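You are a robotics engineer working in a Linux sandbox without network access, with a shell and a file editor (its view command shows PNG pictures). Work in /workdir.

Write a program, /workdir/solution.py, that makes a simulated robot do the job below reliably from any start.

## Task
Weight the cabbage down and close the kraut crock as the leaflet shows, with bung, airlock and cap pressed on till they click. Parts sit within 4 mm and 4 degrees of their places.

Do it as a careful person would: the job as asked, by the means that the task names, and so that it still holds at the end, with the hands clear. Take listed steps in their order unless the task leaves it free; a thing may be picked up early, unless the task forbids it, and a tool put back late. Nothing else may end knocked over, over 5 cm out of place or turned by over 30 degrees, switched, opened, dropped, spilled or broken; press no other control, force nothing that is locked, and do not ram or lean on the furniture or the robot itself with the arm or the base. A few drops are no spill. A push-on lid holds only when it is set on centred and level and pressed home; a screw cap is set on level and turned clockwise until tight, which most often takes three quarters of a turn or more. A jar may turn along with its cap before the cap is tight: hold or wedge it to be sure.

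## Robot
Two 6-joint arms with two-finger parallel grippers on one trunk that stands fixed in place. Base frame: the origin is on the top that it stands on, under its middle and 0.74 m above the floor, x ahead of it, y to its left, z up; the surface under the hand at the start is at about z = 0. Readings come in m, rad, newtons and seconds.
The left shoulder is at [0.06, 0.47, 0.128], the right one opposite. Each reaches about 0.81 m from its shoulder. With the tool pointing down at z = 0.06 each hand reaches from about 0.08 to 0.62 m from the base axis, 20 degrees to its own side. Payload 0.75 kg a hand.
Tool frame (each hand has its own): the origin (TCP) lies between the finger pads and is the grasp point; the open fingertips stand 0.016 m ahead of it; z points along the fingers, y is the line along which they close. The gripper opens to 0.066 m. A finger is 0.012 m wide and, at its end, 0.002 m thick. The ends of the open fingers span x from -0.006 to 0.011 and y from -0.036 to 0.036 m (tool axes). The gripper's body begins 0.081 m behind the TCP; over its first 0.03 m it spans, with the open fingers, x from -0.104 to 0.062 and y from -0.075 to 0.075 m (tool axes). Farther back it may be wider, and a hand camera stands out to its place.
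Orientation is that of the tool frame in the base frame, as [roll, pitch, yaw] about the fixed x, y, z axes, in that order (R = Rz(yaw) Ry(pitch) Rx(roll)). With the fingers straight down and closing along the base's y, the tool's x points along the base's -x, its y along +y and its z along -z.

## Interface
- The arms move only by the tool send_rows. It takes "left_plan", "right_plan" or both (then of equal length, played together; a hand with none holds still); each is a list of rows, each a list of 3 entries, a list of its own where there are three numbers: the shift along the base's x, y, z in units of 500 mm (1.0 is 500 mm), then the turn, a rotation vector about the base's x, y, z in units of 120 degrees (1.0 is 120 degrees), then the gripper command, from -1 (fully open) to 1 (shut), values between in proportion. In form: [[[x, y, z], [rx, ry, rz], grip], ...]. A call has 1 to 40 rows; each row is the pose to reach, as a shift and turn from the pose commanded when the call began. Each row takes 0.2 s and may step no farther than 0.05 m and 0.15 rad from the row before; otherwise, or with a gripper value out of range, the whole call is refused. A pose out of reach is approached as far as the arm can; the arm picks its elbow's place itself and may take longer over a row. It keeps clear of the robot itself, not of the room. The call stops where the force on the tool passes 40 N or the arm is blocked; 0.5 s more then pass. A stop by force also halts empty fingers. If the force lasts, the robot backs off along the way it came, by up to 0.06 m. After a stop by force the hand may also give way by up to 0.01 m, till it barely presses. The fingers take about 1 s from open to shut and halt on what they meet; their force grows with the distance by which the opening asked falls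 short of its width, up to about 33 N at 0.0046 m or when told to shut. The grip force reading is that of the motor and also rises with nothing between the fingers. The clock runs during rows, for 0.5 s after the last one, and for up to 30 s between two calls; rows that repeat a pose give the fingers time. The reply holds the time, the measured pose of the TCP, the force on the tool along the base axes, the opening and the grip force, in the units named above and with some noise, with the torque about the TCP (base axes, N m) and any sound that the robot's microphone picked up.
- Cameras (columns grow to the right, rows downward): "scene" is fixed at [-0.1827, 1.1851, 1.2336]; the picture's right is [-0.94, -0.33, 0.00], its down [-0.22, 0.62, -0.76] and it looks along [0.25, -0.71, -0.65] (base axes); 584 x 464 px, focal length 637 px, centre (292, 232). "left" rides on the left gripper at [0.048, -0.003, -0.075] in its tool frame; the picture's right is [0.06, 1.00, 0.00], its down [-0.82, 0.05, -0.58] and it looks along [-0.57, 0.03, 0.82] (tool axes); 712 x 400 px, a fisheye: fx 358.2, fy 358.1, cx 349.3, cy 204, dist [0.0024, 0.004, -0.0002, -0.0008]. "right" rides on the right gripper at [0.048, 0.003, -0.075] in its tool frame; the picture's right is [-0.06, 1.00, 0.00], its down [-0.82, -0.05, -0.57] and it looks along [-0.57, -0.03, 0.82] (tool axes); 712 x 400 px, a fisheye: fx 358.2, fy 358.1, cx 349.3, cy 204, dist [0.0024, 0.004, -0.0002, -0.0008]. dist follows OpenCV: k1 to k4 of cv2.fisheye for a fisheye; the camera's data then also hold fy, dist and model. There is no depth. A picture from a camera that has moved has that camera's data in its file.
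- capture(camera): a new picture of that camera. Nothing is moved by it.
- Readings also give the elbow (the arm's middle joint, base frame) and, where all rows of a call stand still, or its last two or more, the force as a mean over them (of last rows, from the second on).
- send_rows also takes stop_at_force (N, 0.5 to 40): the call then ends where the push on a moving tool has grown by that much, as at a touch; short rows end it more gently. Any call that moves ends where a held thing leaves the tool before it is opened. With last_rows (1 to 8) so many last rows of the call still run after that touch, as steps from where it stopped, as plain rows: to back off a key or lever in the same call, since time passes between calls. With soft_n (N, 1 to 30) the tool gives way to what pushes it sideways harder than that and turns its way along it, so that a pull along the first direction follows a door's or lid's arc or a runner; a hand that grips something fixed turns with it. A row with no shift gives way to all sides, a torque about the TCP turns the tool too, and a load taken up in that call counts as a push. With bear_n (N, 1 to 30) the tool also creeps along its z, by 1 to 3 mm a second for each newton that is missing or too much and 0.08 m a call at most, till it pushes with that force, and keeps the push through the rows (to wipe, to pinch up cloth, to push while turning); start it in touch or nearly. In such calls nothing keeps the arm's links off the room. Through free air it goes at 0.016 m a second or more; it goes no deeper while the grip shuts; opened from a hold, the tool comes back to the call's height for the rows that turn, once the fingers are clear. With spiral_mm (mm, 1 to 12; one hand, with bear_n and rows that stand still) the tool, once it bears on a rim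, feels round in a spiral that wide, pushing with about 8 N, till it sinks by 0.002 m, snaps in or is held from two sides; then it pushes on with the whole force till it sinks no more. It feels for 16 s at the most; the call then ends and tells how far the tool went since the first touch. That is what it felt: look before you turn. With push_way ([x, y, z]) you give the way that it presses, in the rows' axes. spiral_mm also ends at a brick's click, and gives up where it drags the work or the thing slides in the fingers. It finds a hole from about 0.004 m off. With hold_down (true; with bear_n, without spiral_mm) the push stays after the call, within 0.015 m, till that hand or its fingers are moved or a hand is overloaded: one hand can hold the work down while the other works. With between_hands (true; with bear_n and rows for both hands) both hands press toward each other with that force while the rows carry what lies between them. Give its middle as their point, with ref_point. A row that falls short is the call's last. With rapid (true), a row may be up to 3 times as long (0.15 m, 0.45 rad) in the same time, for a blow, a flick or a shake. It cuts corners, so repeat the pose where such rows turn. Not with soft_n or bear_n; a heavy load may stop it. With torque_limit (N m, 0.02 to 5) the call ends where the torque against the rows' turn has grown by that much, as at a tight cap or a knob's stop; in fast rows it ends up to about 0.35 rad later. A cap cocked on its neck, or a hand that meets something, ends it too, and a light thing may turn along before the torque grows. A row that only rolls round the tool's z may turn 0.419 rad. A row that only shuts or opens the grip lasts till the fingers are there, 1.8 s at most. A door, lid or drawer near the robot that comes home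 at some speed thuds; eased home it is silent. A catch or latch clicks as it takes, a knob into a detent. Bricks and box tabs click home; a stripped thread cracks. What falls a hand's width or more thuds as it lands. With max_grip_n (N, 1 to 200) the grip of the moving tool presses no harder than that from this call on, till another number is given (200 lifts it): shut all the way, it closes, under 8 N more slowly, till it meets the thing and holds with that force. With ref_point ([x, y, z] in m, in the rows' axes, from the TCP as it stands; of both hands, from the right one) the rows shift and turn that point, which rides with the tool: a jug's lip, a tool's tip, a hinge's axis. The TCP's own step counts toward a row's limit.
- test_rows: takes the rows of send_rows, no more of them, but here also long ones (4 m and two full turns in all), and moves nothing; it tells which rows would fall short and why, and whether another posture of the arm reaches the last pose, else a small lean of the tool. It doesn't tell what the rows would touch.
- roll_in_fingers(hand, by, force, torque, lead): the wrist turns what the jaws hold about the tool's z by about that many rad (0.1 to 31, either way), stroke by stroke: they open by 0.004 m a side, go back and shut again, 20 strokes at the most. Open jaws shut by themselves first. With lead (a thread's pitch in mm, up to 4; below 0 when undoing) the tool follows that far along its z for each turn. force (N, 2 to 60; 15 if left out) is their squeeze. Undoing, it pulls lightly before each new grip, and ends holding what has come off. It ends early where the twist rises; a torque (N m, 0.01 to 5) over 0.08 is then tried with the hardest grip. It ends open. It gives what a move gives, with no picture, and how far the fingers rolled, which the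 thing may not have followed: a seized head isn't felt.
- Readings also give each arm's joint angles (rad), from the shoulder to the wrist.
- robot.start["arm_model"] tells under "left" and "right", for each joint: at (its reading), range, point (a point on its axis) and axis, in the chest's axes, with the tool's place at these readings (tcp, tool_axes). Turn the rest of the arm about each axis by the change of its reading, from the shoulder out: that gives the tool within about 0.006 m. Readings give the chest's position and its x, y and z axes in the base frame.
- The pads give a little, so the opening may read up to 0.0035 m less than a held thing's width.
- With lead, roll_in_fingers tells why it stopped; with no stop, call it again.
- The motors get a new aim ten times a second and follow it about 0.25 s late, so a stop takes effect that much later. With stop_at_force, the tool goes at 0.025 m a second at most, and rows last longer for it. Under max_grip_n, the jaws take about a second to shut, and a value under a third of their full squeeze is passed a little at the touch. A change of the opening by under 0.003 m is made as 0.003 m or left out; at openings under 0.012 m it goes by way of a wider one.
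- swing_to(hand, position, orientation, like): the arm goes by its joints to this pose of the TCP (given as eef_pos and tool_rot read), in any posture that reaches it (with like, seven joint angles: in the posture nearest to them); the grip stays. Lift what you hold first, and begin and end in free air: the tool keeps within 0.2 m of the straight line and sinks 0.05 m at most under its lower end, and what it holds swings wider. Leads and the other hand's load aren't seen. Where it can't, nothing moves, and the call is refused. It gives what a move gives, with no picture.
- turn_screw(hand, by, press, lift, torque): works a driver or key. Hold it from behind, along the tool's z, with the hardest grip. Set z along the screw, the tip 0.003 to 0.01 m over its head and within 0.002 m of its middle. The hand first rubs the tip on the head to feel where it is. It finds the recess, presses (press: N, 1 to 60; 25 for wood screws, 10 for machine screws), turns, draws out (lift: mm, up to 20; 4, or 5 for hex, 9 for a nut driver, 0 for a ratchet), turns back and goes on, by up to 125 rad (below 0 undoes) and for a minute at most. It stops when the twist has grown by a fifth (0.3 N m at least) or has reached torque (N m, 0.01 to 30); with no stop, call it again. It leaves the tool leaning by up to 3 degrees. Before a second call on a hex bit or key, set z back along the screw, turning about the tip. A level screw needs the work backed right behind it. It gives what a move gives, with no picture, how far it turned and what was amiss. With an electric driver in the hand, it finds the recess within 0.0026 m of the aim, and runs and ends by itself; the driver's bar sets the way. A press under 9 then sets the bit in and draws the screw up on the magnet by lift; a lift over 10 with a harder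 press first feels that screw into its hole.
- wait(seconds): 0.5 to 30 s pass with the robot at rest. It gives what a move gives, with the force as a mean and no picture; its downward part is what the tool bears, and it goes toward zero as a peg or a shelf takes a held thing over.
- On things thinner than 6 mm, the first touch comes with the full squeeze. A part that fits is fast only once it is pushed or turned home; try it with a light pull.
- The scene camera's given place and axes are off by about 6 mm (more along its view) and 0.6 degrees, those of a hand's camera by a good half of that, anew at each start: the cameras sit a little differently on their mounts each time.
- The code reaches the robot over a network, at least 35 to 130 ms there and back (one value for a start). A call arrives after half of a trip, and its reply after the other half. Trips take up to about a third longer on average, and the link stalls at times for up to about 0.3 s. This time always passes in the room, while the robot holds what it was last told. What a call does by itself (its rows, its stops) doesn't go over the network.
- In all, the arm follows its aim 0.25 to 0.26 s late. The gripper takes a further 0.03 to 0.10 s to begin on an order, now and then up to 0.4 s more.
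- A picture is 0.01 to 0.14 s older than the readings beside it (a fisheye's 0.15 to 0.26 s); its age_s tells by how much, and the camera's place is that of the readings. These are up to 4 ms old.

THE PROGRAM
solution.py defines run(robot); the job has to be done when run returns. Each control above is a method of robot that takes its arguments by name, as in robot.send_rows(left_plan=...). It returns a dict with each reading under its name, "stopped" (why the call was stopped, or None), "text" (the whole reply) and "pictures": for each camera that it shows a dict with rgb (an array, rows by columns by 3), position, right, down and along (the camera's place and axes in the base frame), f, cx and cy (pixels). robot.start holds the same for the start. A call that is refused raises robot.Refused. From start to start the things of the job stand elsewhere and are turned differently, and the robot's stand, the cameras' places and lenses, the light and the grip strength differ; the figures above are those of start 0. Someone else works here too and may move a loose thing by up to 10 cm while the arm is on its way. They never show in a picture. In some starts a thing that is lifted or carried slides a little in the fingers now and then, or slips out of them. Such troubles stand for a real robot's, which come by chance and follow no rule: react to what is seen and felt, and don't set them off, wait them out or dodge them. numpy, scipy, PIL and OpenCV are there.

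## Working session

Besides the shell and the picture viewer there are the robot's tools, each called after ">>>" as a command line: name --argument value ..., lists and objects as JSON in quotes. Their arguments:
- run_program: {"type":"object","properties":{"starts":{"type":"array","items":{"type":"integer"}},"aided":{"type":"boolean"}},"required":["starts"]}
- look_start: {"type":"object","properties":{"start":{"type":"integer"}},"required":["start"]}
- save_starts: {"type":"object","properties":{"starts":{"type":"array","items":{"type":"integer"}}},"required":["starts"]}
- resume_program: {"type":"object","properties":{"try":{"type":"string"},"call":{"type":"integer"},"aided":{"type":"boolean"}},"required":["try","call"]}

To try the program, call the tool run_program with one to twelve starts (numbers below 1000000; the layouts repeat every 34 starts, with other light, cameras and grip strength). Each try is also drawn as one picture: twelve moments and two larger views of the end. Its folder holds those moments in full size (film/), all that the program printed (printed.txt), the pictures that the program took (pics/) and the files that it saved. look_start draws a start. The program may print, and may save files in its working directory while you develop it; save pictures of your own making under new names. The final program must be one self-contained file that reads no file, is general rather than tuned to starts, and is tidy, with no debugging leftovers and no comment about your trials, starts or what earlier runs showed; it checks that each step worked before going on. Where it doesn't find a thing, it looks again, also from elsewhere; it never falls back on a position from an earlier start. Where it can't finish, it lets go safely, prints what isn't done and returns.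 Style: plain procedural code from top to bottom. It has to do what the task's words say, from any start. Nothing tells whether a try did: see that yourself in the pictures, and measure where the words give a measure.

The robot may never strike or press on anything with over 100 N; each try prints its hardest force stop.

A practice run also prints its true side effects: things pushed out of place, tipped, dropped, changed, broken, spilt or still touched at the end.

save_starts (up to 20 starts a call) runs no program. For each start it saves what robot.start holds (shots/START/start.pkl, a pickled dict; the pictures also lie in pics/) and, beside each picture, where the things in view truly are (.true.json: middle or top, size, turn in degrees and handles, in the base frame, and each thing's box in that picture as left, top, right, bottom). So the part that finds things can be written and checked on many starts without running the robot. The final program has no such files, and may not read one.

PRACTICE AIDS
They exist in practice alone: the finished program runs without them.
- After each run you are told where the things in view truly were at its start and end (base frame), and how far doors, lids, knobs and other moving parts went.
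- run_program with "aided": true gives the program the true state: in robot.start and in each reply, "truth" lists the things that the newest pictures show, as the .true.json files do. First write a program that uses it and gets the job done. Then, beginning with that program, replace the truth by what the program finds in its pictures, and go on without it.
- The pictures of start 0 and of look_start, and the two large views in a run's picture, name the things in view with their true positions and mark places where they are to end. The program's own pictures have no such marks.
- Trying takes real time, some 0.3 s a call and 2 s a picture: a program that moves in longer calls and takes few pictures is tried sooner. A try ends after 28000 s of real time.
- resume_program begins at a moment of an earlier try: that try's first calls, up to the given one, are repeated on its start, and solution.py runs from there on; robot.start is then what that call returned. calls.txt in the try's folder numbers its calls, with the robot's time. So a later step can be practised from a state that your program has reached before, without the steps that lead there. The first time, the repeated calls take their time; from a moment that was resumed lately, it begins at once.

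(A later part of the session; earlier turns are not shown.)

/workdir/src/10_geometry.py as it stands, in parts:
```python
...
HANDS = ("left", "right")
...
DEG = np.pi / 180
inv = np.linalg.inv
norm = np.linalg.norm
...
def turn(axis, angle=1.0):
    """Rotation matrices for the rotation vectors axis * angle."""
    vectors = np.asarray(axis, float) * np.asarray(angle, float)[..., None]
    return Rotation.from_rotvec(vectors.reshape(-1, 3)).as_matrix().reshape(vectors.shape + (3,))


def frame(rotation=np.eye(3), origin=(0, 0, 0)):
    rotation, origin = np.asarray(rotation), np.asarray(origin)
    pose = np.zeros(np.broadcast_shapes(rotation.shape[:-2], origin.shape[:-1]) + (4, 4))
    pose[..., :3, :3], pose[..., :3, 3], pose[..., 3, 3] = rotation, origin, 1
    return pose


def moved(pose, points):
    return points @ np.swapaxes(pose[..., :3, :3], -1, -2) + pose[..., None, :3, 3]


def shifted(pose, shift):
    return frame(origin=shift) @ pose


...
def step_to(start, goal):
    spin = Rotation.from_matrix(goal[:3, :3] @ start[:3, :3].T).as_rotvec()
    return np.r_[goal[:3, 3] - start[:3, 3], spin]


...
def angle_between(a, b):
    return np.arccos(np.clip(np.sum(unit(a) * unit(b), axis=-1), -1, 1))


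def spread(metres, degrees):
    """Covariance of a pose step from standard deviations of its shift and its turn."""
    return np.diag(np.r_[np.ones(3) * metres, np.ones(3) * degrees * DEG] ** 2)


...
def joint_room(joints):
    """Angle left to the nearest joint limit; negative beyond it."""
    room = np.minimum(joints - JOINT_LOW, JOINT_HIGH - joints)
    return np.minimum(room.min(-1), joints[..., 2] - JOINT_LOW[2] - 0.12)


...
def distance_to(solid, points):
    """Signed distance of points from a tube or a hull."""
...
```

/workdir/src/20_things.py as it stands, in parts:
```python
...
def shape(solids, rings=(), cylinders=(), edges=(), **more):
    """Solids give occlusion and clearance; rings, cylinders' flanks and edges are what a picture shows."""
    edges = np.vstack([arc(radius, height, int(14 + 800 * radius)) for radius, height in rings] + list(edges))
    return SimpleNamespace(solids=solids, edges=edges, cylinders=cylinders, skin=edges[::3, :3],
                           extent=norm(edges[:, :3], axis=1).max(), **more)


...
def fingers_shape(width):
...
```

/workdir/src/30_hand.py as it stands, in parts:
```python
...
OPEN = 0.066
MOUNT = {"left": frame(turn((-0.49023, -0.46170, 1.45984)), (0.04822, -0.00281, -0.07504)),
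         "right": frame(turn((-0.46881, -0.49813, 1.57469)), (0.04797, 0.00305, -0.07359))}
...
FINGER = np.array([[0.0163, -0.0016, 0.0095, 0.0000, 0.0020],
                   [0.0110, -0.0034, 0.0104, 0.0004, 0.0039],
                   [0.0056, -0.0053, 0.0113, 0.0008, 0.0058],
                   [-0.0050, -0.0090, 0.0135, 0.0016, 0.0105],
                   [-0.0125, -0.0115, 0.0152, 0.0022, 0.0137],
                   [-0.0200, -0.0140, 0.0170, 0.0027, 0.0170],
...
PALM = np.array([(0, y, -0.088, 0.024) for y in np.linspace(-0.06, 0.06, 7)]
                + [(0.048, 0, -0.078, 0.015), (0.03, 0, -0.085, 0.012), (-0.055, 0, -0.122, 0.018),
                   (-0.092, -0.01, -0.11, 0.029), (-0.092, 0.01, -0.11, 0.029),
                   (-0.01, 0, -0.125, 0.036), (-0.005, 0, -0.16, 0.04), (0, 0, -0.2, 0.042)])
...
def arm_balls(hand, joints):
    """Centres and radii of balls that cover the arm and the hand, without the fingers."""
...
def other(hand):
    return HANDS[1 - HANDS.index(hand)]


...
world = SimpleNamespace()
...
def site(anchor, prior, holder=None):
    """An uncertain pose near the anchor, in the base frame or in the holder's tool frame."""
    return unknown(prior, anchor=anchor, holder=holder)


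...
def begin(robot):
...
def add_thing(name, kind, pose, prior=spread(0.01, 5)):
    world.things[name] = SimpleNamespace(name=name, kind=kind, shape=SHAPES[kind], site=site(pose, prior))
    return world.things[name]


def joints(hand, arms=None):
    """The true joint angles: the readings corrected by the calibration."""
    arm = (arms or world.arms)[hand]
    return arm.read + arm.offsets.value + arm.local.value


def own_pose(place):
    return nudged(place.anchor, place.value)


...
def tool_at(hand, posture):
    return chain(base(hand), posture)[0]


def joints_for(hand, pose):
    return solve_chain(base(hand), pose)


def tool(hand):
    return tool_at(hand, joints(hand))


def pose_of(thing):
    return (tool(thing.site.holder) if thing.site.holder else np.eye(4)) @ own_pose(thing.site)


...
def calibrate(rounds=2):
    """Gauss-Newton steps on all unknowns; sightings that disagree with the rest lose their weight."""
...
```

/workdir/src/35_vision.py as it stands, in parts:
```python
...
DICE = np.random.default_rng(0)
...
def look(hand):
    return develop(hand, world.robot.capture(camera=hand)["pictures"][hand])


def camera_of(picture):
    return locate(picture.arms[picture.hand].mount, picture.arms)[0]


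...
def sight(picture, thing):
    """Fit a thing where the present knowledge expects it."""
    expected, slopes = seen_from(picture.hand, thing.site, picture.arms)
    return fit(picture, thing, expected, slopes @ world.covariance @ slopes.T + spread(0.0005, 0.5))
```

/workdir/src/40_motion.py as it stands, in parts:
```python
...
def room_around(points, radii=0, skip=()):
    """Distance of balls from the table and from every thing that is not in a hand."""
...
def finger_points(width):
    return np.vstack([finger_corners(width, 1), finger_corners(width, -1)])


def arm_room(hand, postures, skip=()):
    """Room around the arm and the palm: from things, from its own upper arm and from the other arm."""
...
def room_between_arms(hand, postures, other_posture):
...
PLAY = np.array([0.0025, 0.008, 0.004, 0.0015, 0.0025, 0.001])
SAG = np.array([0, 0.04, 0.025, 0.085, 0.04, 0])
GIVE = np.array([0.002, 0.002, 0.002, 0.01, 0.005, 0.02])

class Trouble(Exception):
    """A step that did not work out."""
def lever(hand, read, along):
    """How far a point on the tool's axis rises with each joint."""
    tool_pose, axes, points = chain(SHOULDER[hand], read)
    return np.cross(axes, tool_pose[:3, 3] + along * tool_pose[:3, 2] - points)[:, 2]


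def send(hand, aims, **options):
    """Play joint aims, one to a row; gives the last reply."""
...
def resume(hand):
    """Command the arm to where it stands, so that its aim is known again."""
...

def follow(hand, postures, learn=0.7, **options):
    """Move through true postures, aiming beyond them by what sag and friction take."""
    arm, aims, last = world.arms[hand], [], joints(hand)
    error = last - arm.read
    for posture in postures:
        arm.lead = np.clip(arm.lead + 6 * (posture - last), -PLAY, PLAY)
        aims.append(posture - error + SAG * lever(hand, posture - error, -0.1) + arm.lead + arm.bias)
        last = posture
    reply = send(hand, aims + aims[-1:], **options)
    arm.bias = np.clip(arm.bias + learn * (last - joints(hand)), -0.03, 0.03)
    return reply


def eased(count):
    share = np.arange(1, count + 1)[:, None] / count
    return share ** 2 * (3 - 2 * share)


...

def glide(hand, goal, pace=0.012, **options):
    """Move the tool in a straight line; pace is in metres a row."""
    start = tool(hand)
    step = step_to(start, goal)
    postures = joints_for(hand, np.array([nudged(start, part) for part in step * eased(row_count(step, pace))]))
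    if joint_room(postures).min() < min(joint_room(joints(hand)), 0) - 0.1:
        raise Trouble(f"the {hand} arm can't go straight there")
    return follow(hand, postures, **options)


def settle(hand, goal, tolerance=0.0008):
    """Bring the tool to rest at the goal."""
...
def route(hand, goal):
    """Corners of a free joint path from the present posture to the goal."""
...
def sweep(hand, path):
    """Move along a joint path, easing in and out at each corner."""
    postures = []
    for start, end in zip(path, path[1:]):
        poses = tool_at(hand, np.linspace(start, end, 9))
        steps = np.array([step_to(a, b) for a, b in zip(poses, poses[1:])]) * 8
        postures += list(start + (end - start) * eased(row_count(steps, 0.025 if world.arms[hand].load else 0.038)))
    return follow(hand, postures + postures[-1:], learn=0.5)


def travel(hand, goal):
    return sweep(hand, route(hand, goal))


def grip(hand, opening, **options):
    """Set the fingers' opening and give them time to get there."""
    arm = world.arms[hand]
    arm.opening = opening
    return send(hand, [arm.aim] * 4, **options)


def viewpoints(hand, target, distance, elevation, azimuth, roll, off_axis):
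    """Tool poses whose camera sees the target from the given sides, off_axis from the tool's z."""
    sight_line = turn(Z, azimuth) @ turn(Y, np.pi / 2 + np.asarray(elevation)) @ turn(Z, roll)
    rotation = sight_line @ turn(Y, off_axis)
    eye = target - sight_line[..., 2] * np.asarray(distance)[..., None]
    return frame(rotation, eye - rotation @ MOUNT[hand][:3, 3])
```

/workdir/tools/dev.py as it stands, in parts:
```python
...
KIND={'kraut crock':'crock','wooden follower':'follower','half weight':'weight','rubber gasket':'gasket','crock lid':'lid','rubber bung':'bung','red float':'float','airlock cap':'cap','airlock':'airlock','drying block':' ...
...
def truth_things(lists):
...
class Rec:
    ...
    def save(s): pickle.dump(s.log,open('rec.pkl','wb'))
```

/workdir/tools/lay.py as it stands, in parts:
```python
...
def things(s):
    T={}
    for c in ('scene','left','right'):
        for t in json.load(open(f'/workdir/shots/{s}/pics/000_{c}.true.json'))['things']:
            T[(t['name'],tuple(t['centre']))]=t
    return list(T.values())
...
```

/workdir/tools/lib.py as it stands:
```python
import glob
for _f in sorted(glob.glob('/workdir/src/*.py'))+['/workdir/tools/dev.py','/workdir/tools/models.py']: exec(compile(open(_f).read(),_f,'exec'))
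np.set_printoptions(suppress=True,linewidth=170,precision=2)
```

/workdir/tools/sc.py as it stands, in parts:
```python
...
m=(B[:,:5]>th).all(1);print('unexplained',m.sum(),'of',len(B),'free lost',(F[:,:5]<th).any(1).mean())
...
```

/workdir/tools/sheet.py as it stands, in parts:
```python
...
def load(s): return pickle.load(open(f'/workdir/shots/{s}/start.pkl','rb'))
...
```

```bash
cd /workdir
python - <<'E'
s=open('/workdir/src/40_motion.py').read()
a=s.index('def follow(');b=s.index('def eased(')
s=s[:a]+'''def follow(hand, postures, push=None):
    """Move through true postures, aiming beyond them by what sag, friction and a downward push take."""
    arm, aims, start = world.arms[hand], [], joints(hand)
    error, lead, last = start - arm.read, arm.lead, start
    for posture in postures:
        lead = lead + (np.sign(posture - last) * PLAY - lead) * np.minimum(np.abs(posture - last) / 0.004, 1)
        offset = SAG * lever(hand, posture - error, -0.1) - (push or 0) * GIVE * lever(hand, posture - error, 0.01)
        aims.append(posture - error + offset + lead + arm.bias)
        last = posture
    reply = send(hand, aims + aims[-1:])
    if push is None:
        # A joint that moved lags by its friction; what else is off goes into the bias.
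        lag = arm.aim - arm.read - offset - arm.bias
        held = np.abs(joints(hand) - start) < 0.003
        lead = np.where(held, np.clip(lag, -PLAY, PLAY), lead)
        arm.bias = np.clip(arm.bias + 0.7 * (lag - lead), -0.03, 0.03)
    arm.lead = lead
    return reply


'''+s[b:]
s=s.replace("def glide(hand, goal, pace=0.012, **options):","def glide(hand, goal, pace=0.012, push=None):").replace("return follow(hand, postures, **options)","return follow(hand, postures, push)").replace(", learn=0.5)",")")
s=s.replace("GIVE = np.array([0.002, 0.002, 0.002, 0.01, 0.005, 0.02])","GIVE = np.array([0, 0.0022, 0.0022, 0.01, 0.006, 0])")
open('/workdir/src/40_motion.py','w').write(s)
s=open('/workdir/src/20_things.py').read()
s+='''
# Where a part is pinched: its width there, the points in its own frame, and how far up the pads these may lie.
HOLDS = {"follower": (0.0156, [(0, 0, 0.030)], (0.012,)),
         "weight": (0.012, [(0, 0.0335, 0.027)], (0.006, 0.004)),
         "gasket": (0.0093, [(0, 0.0678, 0.002)], (0.004,)),
         "lid": (0.041, [(0, 0, 0.027)], (0.010, 0.006)),
         "bung": (0.032, [(0, 0, 0.022)], (0.006, 0.004)),
         "airlock": (0.035, [(0, 0, 0.05), (0, 0, 0.062)], (0.011, 0.007)),
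         "float": (0.022, [(0, 0, 0.028)], (0.005,)),
         "cap": (0.042, [(0, 0, 0.008)], (0.005, 0.003))}
'''
open('/workdir/src/20_things.py','w').write(s)
s=open('/workdir/src/35_vision.py').read()
s+='''

def accept(sighting):
    """Take a convincing sighting into the calibration."""
    good = sighting is not None and sighting.quality > 0.33 and sighting.surprise < 40
    if good:
        world.sightings.append(sighting)
        calibrate(1)
    return good


def observe(hand, *wanted):
    """Take a picture and fit the wanted things and other parts near by; gives those that were seen."""
    picture = look(hand)
    eye = camera_of(picture)[:3, 3]
    others = [thing for thing in world.things.values() if thing.kind in ("crock", *HOLDS)
              and not any(thing is first for first in wanted) and norm(pose_of(thing)[:3, 3] - eye) < 0.4]
    seen = []
    for thing in [*wanted, *others]:
        sighting = sight(picture, thing)
        if sighting and sighting.share > (0.15 if any(thing is first for first in wanted) else 0.5) and accept(sighting):
            seen.append(thing.name)
    return seen
'''
open('/workdir/src/35_vision.py','w').write(s)
E
cat > src/60_grips.py <<'E'


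# ---------------------------------------------------------------- choosing how to hold a part

SPINS = frame(turn(Z, np.arange(24) * 15 * DEG))
APPROACH, GAP = 0.05, 0.005


def grips_of(thing):
    """Tool poses in the thing's frame that pinch it, and a cost for each."""
    width, points, depths = HOLDS[thing.kind]
    options = [(point, depth, flip, lean) for point in points for depth in depths
               for flip in ((0, np.pi) if point[1] else (0,)) for lean in np.arange(-180, 180, 7.5) * DEG]
    grips = np.array([frame(turn(Z, flip) @ turn(Y, np.pi + lean), point) @ frame(origin=(-0.0035, 0, depth - FINGER[0, 0]))
                      for point, depth, flip, lean in options])
    costs = np.array([0.004 / depth for _, depth, _, _ in options])
    fingers, palm = moved(grips, finger_points(width + GAP)), moved(grips, PALM[:, :3])
    free = np.all([(distance_to(solid, fingers).min(1) > 0.001) & (distance_to(solid, palm) > PALM[:, 3] + 0.004).all(1)
                   for solid in thing.shape.solids], 0)
    return grips[free], costs[free]


def strain(hand, poses, ways_out, thing, gap):
    """A cost for holding the thing with the tool at these poses, come to along ways_out; infinite if it can't be."""
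    costs = np.zeros(poses.shape[:-2])
    for share in (0, 1, 0.4):
        there = frame(poses[..., :3, :3], poses[..., :3, 3] + share * ways_out)
        postures = joints_for(hand, there)
        costs += 0.04 / np.maximum(joint_room(postures), 1e-9)
        left = costs < 50
        fingers = room_around(moved(there[left], finger_points(HOLDS[thing.kind][0] + 2 * gap)), skip=[thing]).min(-1)
        body = arm_room(hand, postures[left], skip=[thing])
        costs[left] += 0.001 / np.maximum(fingers - 0.0008, 1e-9) + 0.005 / np.maximum(body - 0.006, 1e-9)
    return np.where(costs < 50, costs + 2 * (1 + poses[..., 2, 2]), np.inf)


def ways_to_pick(hand, thing, grips):
    """For each grip the best turn of the thing about its own axis, as the tool's pose, and its cost."""
    spins = SPINS[:1] if thing.kind == "weight" else SPINS
    poses = pose_of(thing) @ spins[:, None] @ grips
    costs = strain(hand, poses, -APPROACH * poses[..., :3, 2], thing, GAP) + 8 * np.abs(poses[..., 2, 1])
    return poses[costs.argmin(0), np.arange(len(grips))], costs.min(0)


def plans_for(hand, thing, goals):
    """For each goal pose the best way to bring the thing there with this hand."""
    grips, costs = grips_of(thing)
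    picks, pick_costs = ways_to_pick(hand, thing, grips)
    usable = np.isfinite(pick_costs)
    if not usable.any():
        return [SimpleNamespace(cost=np.inf) for _ in goals]
    grips, picks, costs = grips[usable], picks[usable], (costs + pick_costs)[usable]
    costs = costs + strain(hand, goals[:, None] @ grips, hover_height(thing, goals[0]) * Z, thing, GAP / 2)
    return [SimpleNamespace(hand=hand, goal=goal, grip=grips[k], pick=picks[k], cost=row[k])
            for goal, row, k in zip(goals, costs, costs.argmin(1))]


def hover_height(thing, goal):
    """How far over its goal the thing is clear of everything beside it."""
    skin = moved(goal, thing.shape.skin)
    lifts = np.arange(0.012, 0.1, 0.002)
    return next((lift for lift in lifts if room_around(skin + lift * Z, skip=[thing]).min() > 0.011), lifts[-1])


# ---------------------------------------------------------------- placing the cameras

REST = np.array([0, -0.45, 1.5, 0, 1.9, 0])


def views_of(hand, target, distances, elevations, avoid=()):
    """Free postures from which the hand's camera sees the target, clear of the other arm's postures."""
    count = 3000
    poses = viewpoints(hand, target, DICE.uniform(*distances, count), DICE.uniform(*elevations, count) * DEG,
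                       DICE.uniform(-np.pi, np.pi, count), DICE.uniform(-np.pi, np.pi, count), np.full(count, 22 * DEG))
    postures = joints_for(hand, poses)
    postures = postures[joint_room(postures) > 0.05]
    return postures[is_clear(hand, postures, target, avoid)]


def is_clear(hand, postures, target, avoid):
    tools = tool_at(hand, postures)
    clear = (arm_room(hand, postures) > 0.025) & (room_around(moved(tools, finger_points(OPEN))).min(-1) > 0.025)
    eyes = moved(tools, MOUNT[hand][None, :3, 3])
    sight_lines = eyes + (target - eyes) * np.linspace(0, 0.6, 8)[:, None]
    clear &= room_around(sight_lines).min(-1) > 0.005
    for posture in avoid or [joints(other(hand))]:
        centres, radii = arm_balls(other(hand), posture)
        clear &= room_between_arms(hand, postures, posture) > 0.05
        clear &= np.all(norm(sight_lines[..., None, :] - centres, axis=-1) > radii + 0.02, axis=(-1, -2))
    return clear


def go_to_any(hand, postures):
    """Travel to the first of these postures that the arm finds a way to; tells whether there was one."""
    for posture in postures[:4]:
        try:
            path = route(hand, posture)
        except Trouble:
            continue
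        sweep(hand, path)
        return True
    return False


def rest(hand):
    if np.abs(joints(hand) - REST).max() > 0.1:
        travel(hand, REST)


def study(hand, thing, count):
    """Look at a thing from postures that differ as much as may be, which calibrates the arm."""
    target = moved(pose_of(thing), thing.shape.skin).mean(0)
    postures, taken = views_of(hand, target, (0.22, 0.34), (30, 85)), [joints(hand)]
    for _ in range(count):
        novelty = norm((postures[:, None] - taken) * (2, 2, 2, 2, 2, 0.7), axis=2).min(1)
        if go_to_any(hand, postures[np.argsort(-novelty)]):
            taken.append(joints(hand))
            observe(hand, thing)


def watch(hand, target, elevations, avoid):
    """Put the idle hand's camera where it sees the target while the other arm works."""
    pose = inv(tool(hand) @ MOUNT[hand]) @ np.r_[target, 1]
    eye = (tool(hand) @ MOUNT[hand])[:3, 3]
    if (abs(pose[0]) < 0.15 * pose[2] and -0.4 < pose[1] / pose[2] < 0 and pose[2] < 0.33
            and elevations[0] - 8 < 90 - angle_between(eye - target, Z) / DEG < elevations[1] + 8
            and is_clear(hand, joints(hand)[None], target, avoid)[0]):
        return True
    postures = views_of(hand, target, (0.19, 0.3), elevations, avoid)
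    tools = tool_at(hand, postures)
    costs = 10 * norm(tools[:, :3, 3] - target, axis=1) - tools[:, 2, 0] * 0.3 + 0.05 / joint_room(postures)
    if go_to_any(hand, postures[np.argsort(costs)]):
        return True
    rest(hand)
    return False
E
cat > src/70_handling.py <<'E'


# ---------------------------------------------------------------- picking and placing

def resite(thing, pose, prior, holder=None):
    """Start afresh on where a thing is; what earlier sightings taught about the arms is kept."""
    thing.site = site(inv(tool(holder)) @ pose if holder else pose, prior, holder)


def pick(plan, thing):
    hand, arm = plan.hand, world.arms[plan.hand]
    in_thing = inv(pose_of(thing)) @ plan.pick
    backed = frame(origin=-APPROACH * Z)
    arm.opening = OPEN
    travel(hand, joints_for(hand, plan.pick @ backed))
    if thing.name not in observe(hand, thing):
        raise Trouble(f"the {thing.name} is not where it was")
    goal = pose_of(thing) @ in_thing
    arm.opening = HOLDS[thing.kind][0] + 2 * GAP
    for back in (0.025, 0.01):
        glide(hand, goal @ frame(origin=-back * Z))
    glide(hand, goal)
    settle(hand, goal, 0.001)
    grip(hand, 0)
    note('gripped', thing.name, arm.width, step_to(goal, tool(hand)) * 1e3)
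    if abs(arm.width - HOLDS[thing.kind][0]) > 0.006:
        raise Trouble(f"the fingers missed the {thing.name}")
    resite(thing, pose_of(thing), spread(0.002, 3), hand)
    arm.load = thing
    glide(hand, shifted(tool(hand), 0.03 * Z))


def align(hand, thing, goal, lift):
    """The tool pose that brings the held thing to this height over the goal."""
    return shifted(goal, lift * Z) @ inv(own_pose(thing.site))


def press(hand, thing, goal, force, beyond=0.004):
    """Lower the held thing along the goal's axis, pushing harder wherever it sticks; tells whether it clicked."""
    push, clicked = 0, False
    for _ in range(40):
        height = (pose_of(thing) - goal)[2, 3]
        reply = follow(hand, [joints_for(hand, align(hand, thing, goal, height - 0.002))] * 2, push)
        now = (pose_of(thing) - goal)[2, 3]
        note('  press', push, step_to(goal, pose_of(thing)) * 1e3, world.arms[hand].force, world.arms[hand].width, [l for l in reply['text'].split('\n') if 'sound' in l or 'click' in l])
        clicked |= "click" in reply["text"]
        if height - now < 0.0008:
            push += 3.5
        if push > force or now < -beyond:
            break
    return clicked


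def let_go(hand, lift):
    arm = world.arms[hand]
    thing = arm.load
    glide(hand, tool(hand), push=0)
    grip(hand, min(HOLDS[thing.kind][0] + 1.6 * GAP, OPEN))
    resite(thing, pose_of(thing), spread(0.002, 2))
    arm.load = None
    glide(hand, shifted(tool(hand), lift * Z))
E
cat >> tools/dev.py <<'E'
def note(*a): print(*[np.round(x,1) if isinstance(x,np.ndarray) else round(x,4) if isinstance(x,float) else x for x in a])
np.set_printoptions(suppress=True,linewidth=200)
def truth_now(robot,kinds=None):
    r=[r for _,_,r,_ in robot.log if 'truth' in r][-1];return r['truth']
def aided_survey(robot):
    tr=[robot.start['truth']]
    for h,s in(('left',1),('right',-1)):
        resume(h);q=joints(h).copy();q[1:]=REST[1:];sweep(h,[joints(h),q]);tr.append(robot.capture(camera=h)['truth'])
        sweep(h,[joints(h),REST]);p=look(h);tr.append(truth_now(robot))
        f=SimpleNamespace(name='fingers',kind='fingers',shape=fingers_shape(world.arms[h].width),site=site(np.eye(4),spread(1e-4,0.05),h))
        print('fingers',accept(sight(p,f)))
    tr.append(robot.capture(camera='scene')['truth'])
    for n,(k,T) in truth_things(tr).items():
        add_thing(n,k,T,spread([.003,.003,.0003],[.1,.1,1]) if k!='airlock' else spread([.003,.003,.0005],[1,1,2]))
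    print(list(world.things))
_accept=accept
def accept(s):
    g=_accept(s)
    if s is not None and VERB[0]: print('      ',s.hand,[t.name for t in world.things.values() if t.site is s.site],f'q{s.quality:.2f} s{s.surprise:.0f} v{s.share:.2f}',g)
    return g
VERB=[0]
def compare(robot,name):
    t=world.things[name];P=pose_of(t);c=[x for x in truth_now(robot) if KIND.get(x['name'])==t.kind]
    if c:
        x=min(c,key=lambda x:norm(np.array(x['centre'])-P[:3,3]));print('   TRUTH',name,x['centre'],x['foot_top_z'],'tilt',x['tilt'],'yaw',x['yaw'],'| est',np.round(P[:3,3]*1e3,1),'tilt',round(angle_between(P[:3,2],Z)/DEG,1))
E
cat > exp/all1.py <<'E'
STEPS=[('follower','crock',0.0667,3),('weight1','follower',0.007,3),('weight2','follower',0.007,3),('gasket','crock',0.1318,0),('lid','crock',0.1193,3),('bung','lid',0.0225,28),('airlock','bung',0.001,28),('float','airlock',0.057,0),('cap','airlock',0.072,28)]
def run(robot):
    robot=Rec(robot);begin(robot)
    try:
        aided_survey(robot);T=world.things
        for h in HANDS:
            study(h,T['crock'],5);rest(h)
        for name,on,z,force in STEPS:
            t=T[name];hand='left' if t.kind in('follower','weight','gasket') else 'right'
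            def seat(): return frame(origin=pose_of(T[on])[:3,3]+z*Z)
            goals=seat()@SPINS
            if name=='weight1':
                c=np.array([p.cost for p in plans_for(hand,t,goals)])+np.roll([p.cost for p in plans_for(hand,T['weight2'],goals)],12);goals=goals[[c.argmin()]]
            if name=='weight2': goals=(frame(pose_of(T['weight1'])[:3,:3]@turn(Z,np.pi),seat()[:3,3]))[None]
            plan=min(plans_for(hand,t,goals),key=lambda p:p.cost)
            print('==',name,'cost',round(plan.cost,1))
            lift=hover_height(t,plan.goal);place=plan.goal@plan.grip
            note('lean',angle_between(plan.pick[:3,2],-Z)/DEG,angle_between(place[:3,2],-Z)/DEG,'xz',place[2,0],'lift',lift,joints_for(hand,plan.pick),joints_for(hand,place))
            avoid=[joints_for(hand,P) for P in(plan.pick,place,shifted(place,lift*Z))]
            if t.kind in('follower','lid'): rest(hand)
            w=watch(other(hand),seat()[:3,3]+0.02*Z,(45,60) if t.kind in('follower','weight') else (15,35),avoid);print('watch',w)
            pick(plan,t);observe(hand,t);compare(robot,name)
            G=lambda:frame(plan.goal[:3,:3],seat()[:3,3])
            travel(hand,joints_for(hand,align(hand,t,G(),lift+0.005)))
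            glide(hand,align(hand,t,G(),lift));resite(t,pose_of(t),spread(0.002,3),hand);VERB[0]=1
            observe(hand,t,T[on]);a=pose_of(t)
            if w: observe(other(hand),t,T[on])
            VERB[0]=0;note('observer changed',step_to(a,pose_of(t))*1e3);compare(robot,name)
            top=lift-0.009
            for l in(lift-0.004,top): glide(hand,align(hand,t,G(),l))
            settle(hand,align(hand,t,G(),top));note('aligned',step_to(G(),pose_of(t))*1e3)
            if force<10:
                for l in np.linspace(top,0.002,int(top/0.015)+2)[1:]: glide(hand,align(hand,t,G(),l))
            if force: print('click',press(hand,t,G(),force,0.008))
            if w: observe(other(hand),t,T[on]);compare(robot,name)
            let_go(hand,max(lift,0.03));grip(hand,OPEN);VERB[0]=1
            if name=='gasket': resite(t,shifted(pose_of(t),-0.01*Z),spread(0.002,1))
            if name=='float': resite(t,shifted(pose_of(t),-0.025*Z),spread(0.005,2))
            observe(hand,t)
            if w: observe(other(hand),t)
            VERB[0]=0;compare(robot,name)
        for h in HANDS: rest(h)
    finally: robot.save()
E
python tools/build.py exp/all1.py
cat > tools/plan0.py <<'E'
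exec(open('/workdir/tools/lib.py').read())
import json,time,sys
def layout(s):
    begin(SimpleNamespace(start=pickle.load(open(f'/workdir/shots/{s}/start.pkl','rb'))))
    for n,(k,T) in truth_things([json.load(open(f))['things'] for f in glob.glob(f'/workdir/shots/{s}/pics/*.true.json')]).items(): add_thing(n,k,T)
    return world.things
if __name__=='__main__':
  Z0=dict(follower=.0667,weight1=.0737,weight2=.0737,gasket=.1318,lid=.1193,bung=.1418,airlock=.1428,float=.2,cap=.215)
  for s in range(int(sys.argv[1]),int(sys.argv[2])):
    T=layout(s);o=f'{s:2d} ';t0=time.time()
    if 'crock' not in T: print(s,'no crock');continue
    c=pose_of(T['crock'])[:3,3]
    for n,z in Z0.items():
        if n not in T: o+=f'{n[:3]} ---       ';continue
        t=T[n];hand='left' if t.kind in('follower','weight','gasket') else 'right';goals=frame(origin=c+z*Z)@SPINS
        if n=='weight1' and 'weight2' in T:
            cc=np.array([p.cost for p in plans_for(hand,t,goals)])+np.roll([p.cost for p in plans_for(hand,T['weight2'],goals)],12);goals=goals[[cc.argmin()]];k=cc.argmin()
        if n=='weight2': goals=goals[[(k+12)%24]]
        p=min(plans_for(hand,t,goals),key=lambda p:p.cost)
        o+=f'{n[:3]} {p.cost:4.1f}'+(f'/{angle_between(p.pick[:3,2],-Z)/DEG:2.0f}/{angle_between((p.goal@p.grip)[:3,2],-Z)/DEG:2.0f} ' if p.cost<1e9 else '       ')
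        resite(t,goals[0] if p.cost>1e9 else p.goal,spread(.001,1))
        if n=='gasket': resite(t,shifted(pose_of(t),-.01*Z),spread(.001,1))
        if n=='float': resite(t,shifted(pose_of(t),-.025*Z),spread(.001,1))
    print(o,round(time.time()-t0))
E
export OMP_NUM_THREADS=1 OPENBLAS_NUM_THREADS=1; (python tools/plan0.py 0 17 > /tmp/a.txt 2>&1 & python tools/plan0.py 17 34 > /tmp/b.txt 2>&1; wait); cat /tmp/a.txt /tmp/b.txt
```

```text
 0 fol  1.9/15/15 wei  2.6/15/15 wei  2.5/15/15 gas  inf       lid  1.6/ 0/ 0 bun  2.8/ 0/ 0 air  7.2/15/90 flo  inf       cap  2.5/ 0/ 0  2
 1 fol  1.6/ 8/ 8 wei  2.3/ 8/ 8 wei  2.0/ 0/ 0 gas  inf       lid  1.3/ 8/ 8 bun  2.4/ 8/ 8 air  3.0/30/60 flo  inf       cap  2.8/ 8/ 8  2
 2 fol  1.6/ 8/ 8 wei  2.1/ 0/ 0 wei  1.9/ 0/ 0 gas  inf       lid  1.4/ 8/ 8 bun  3.7/23/23 air  4.2/15/75 flo  inf       cap  2.9/ 8/ 8  2
 3 fol  1.5/ 0/ 0 wei  2.0/ 8/ 8 wei  1.9/ 0/ 0 gas  inf       lid  1.4/ 8/ 8 bun  2.4/ 8/ 8 air  2.9/30/60 flo  inf       cap  2.9/ 8/ 8  2
 4 fol  1.6/ 8/ 8 wei  2.1/ 8/ 8 wei  2.0/ 8/ 8 gas  inf       lid  1.5/15/15 bun  2.6/ 8/ 8 air 14.8/21/75 flo  inf       cap  2.5/ 0/ 0  1
 5 fol  2.6/30/30 wei  inf       wei  inf       gas  inf       lid  1.6/ 8/ 8 bun  2.6/ 0/ 0 air  3.1/23/68 flo  inf       cap  2.5/ 0/ 0  2
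 6 fol  1.5/ 8/ 8 wei  1.9/ 0/ 0 wei  2.0/ 0/ 0 gas  inf       lid  1.5/ 8/ 8 bun  2.6/15/15 air  inf       flo  inf       cap  3.3/23/23  2
 7 fol  1.5/ 8/ 8 wei  2.2/ 8/ 8 wei  1.9/ 0/ 0 gas  inf       lid  1.4/ 0/ 0 bun  2.6/ 0/ 0 air  3.9/15/75 flo  inf       cap  3.2/15/15  2
 8 fol  1.5/ 8/ 8 wei  1.9/ 0/ 0 wei  2.1/ 8/ 8 gas  inf       lid  1.4/ 0/ 0 bun  2.6/ 8/ 8 air  5.4/ 8/83 flo  inf       cap  2.8/ 8/ 8  2
 9 fol  1.4/ 0/ 0 wei  2.4/ 8/ 8 wei  1.9/ 0/ 0 gas  inf       lid  1.3/ 8/ 8 bun  2.5/ 8/ 8 air  inf       flo  inf       cap  2.8/ 8/ 8  2
10 fol  1.5/ 0/ 0 wei  2.8/ 8/ 8 wei  1.9/ 0/ 0 gas  inf       lid  1.3/ 8/ 8 bun  2.4/ 8/ 8 air  3.6/15/75 flo  inf       cap  3.4/15/15  2
11 fol  1.5/ 8/ 8 wei  2.2/ 8/ 8 wei  1.9/ 0/ 0 gas  inf       lid  1.4/ 0/ 0 bun  3.9/23/23 air  3.1/23/68 flo  inf       cap  2.8/ 8/ 8  2
12 fol  1.6/ 8/ 8 wei  2.6/15/15 wei  1.9/ 0/ 0 gas  inf       lid  1.6/15/15 bun  2.3/ 0/ 0 air  4.9/ 8/83 flo  inf       cap  2.8/ 8/ 8  2
13 fol  1.6/ 8/ 8 wei  2.1/ 0/ 0 wei  1.9/ 0/ 0 gas  inf       lid  1.5/ 8/ 8 bun  2.4/ 0/ 0 air  4.1/15/75 flo  inf       cap  2.9/ 8/ 8  2
14 fol  2.1/23/23 wei  3.5/23/23 wei  3.0/15/15 gas  inf       lid  1.5/ 8/ 8 bun  2.4/ 0/ 0 air  3.6/23/68 flo  inf       cap  2.5/ 0/ 0  2
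15 fol  1.6/ 8/ 8 wei  2.2/ 8/ 8 wei  1.9/ 0/ 0 gas  inf       lid  1.5/ 8/ 8 bun  3.2/15/15 air  6.5/ 0/90 flo  inf       cap  2.8/ 8/ 8  2
16 fol  1.4/ 0/ 0 wei  2.3/ 8/ 8 wei  2.0/ 0/ 0 gas  inf       lid  1.4/ 8/ 8 bun  2.5/ 8/ 8 air  inf       flo  inf       cap  3.3/15/15  2
17 fol  1.5/ 0/ 0 wei  2.0/ 0/ 0 wei  2.0/ 8/ 8 gas  inf       lid  1.4/ 0/ 0 bun  2.3/ 0/ 0 air  4.3/23/68 flo  inf       cap  3.0/ 8/ 8  2
18 fol  1.9/15/15 wei  2.6/15/15 wei  2.5/15/15 gas  inf       lid  1.6/15/15 bun  2.4/ 0/ 0 air  3.1/23/68 flo  inf       cap  2.5/ 0/ 0  2
19 fol  1.4/ 0/ 0 wei  2.4/ 8/ 8 wei  2.1/ 0/ 0 gas  inf       lid  1.4/ 8/ 8 bun  2.3/ 8/ 8 air  inf       flo  inf       cap  3.2/15/15  1
20 fol  2.3/23/23 wei  3.4/23/23 wei  2.7/15/15 gas  inf       lid  1.5/ 8/ 8 bun  2.7/ 0/ 0 air  3.1/23/68 flo  inf       cap  2.7/ 0/ 0  2
21 fol  1.5/ 8/ 8 wei  2.3/ 8/ 8 wei  2.2/ 8/ 8 gas  inf       lid  1.4/ 8/ 8 bun  2.3/ 0/ 0 air  4.6/ 0/90 flo  inf       cap  2.5/ 0/ 0  2
22 fol  1.6/ 8/ 8 wei  2.8/ 8/ 8 wei  2.4/15/15 gas  inf       lid  1.5/ 8/ 8 bun  2.8/ 8/ 8 air  3.0/23/68 flo  inf       cap  2.6/ 0/ 0  2
23 fol  1.6/ 8/ 8 wei  2.2/ 8/ 8 wei  2.0/ 0/ 0 gas  inf       lid  1.4/ 8/ 8 bun  2.5/ 8/ 8 air  3.8/23/68 flo  inf       cap  2.8/ 8/ 8  2
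24 fol  1.6/ 8/ 8 wei  2.1/ 0/ 0 wei  1.9/ 0/ 0 gas  inf       lid  1.4/ 8/ 8 bun  2.3/ 0/ 0 air  4.9/15/75 flo  inf       cap  2.6/ 0/ 0  2
25 fol  1.5/ 0/ 0 wei  2.1/ 8/ 8 wei  2.2/ 8/ 8 gas  inf       lid  1.4/ 8/ 8 bun  2.3/ 0/ 0 air  3.0/23/68 flo  inf       cap  2.8/ 8/ 8  2
26 fol  2.0/15/15 wei  2.7/15/15 wei  2.6/15/15 gas  inf       lid  1.6/ 8/ 8 bun  2.2/ 0/ 0 air  2.7/38/53 flo  inf       cap  2.8/ 8/ 8  2
27 fol  1.7/ 8/ 8 wei  2.1/ 0/ 0 wei  2.4/15/15 gas  inf       lid  1.4/ 0/ 0 bun  2.4/ 8/ 8 air  3.5/15/75 flo  inf       cap  3.1/ 8/ 8  2
28 fol  1.6/ 0/ 0 wei  1.9/ 0/ 0 wei  2.0/ 0/ 0 gas  inf       lid  1.8/23/23 bun  3.2/23/23 air  3.6/23/68 flo  inf       cap  4.1/30/30  2
29 fol  1.5/ 8/ 8 wei  2.0/ 0/ 0 wei  4.1/23/23 gas  inf       lid  1.4/ 8/ 8 bun  2.4/ 0/ 0 air  8.4/15/90 flo  inf       cap  3.2/ 8/ 8  2
30 fol  1.5/ 8/ 8 wei  2.0/ 8/ 8 wei  2.0/ 0/ 0 gas  inf       lid  1.4/ 8/ 8 bun  2.6/ 8/ 8 air  5.4/ 8/83 flo  inf       cap  3.2/ 8/ 8  2
31 fol  2.2/23/23 wei  3.3/23/23 wei  4.0/23/23 gas  inf       lid  1.4/ 8/ 8 bun  2.4/ 0/ 0 air  3.2/38/53 flo  inf       cap  2.5/ 0/ 0  2
32 fol  1.5/ 8/ 8 wei  2.2/ 0/ 0 wei  1.9/ 0/ 0 gas  inf       lid  1.3/ 8/ 8 bun  3.5/23/23 air  2.9/30/60 flo  inf       cap  3.3/15/15  2
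33 fol  2.3/23/23 wei  3.7/23/23 wei  3.6/23/23 gas  inf       lid  1.6/15/15 bun  2.4/ 0/ 0 air  3.3/23/68 flo  inf       cap  3.0/ 8/ 8  2
```

```bash
cd /workdir && wc -l src/*.py tools/*.py exp/*.py
```

```text
   183 src/10_geometry.py
    82 src/20_things.py
   164 src/30_hand.py
   223 src/35_vision.py
   200 src/40_motion.py
   135 src/60_grips.py
    61 src/70_handling.py
    47 tools/ba.py
    49 tools/base.py
     4 tools/build.py
    36 tools/cal1.py
    43 tools/cal2.py
    26 tools/cal3.py
    33 tools/cal4.py
    16 tools/crops.py
    52 tools/dev.py
    85 tools/dims.py
    31 tools/errm.py
    48 tools/fing.py
    19 tools/handgeo.py
    15 tools/lay.py
     3 tools/lib.py
    52 tools/models.py
    15 tools/mont.py
    24 tools/plan0.py
    42 tools/replay.py
    33 tools/sag.py
    24 tools/sc.py
     9 tools/sheet.py
    94 tools/vis.py
    13 tools/wall.py
    43 exp/all1.py
    32 exp/collect.py
    22 exp/press.py
    17 exp/selfcol.py
    27 exp/stair.py
  2002 total
```

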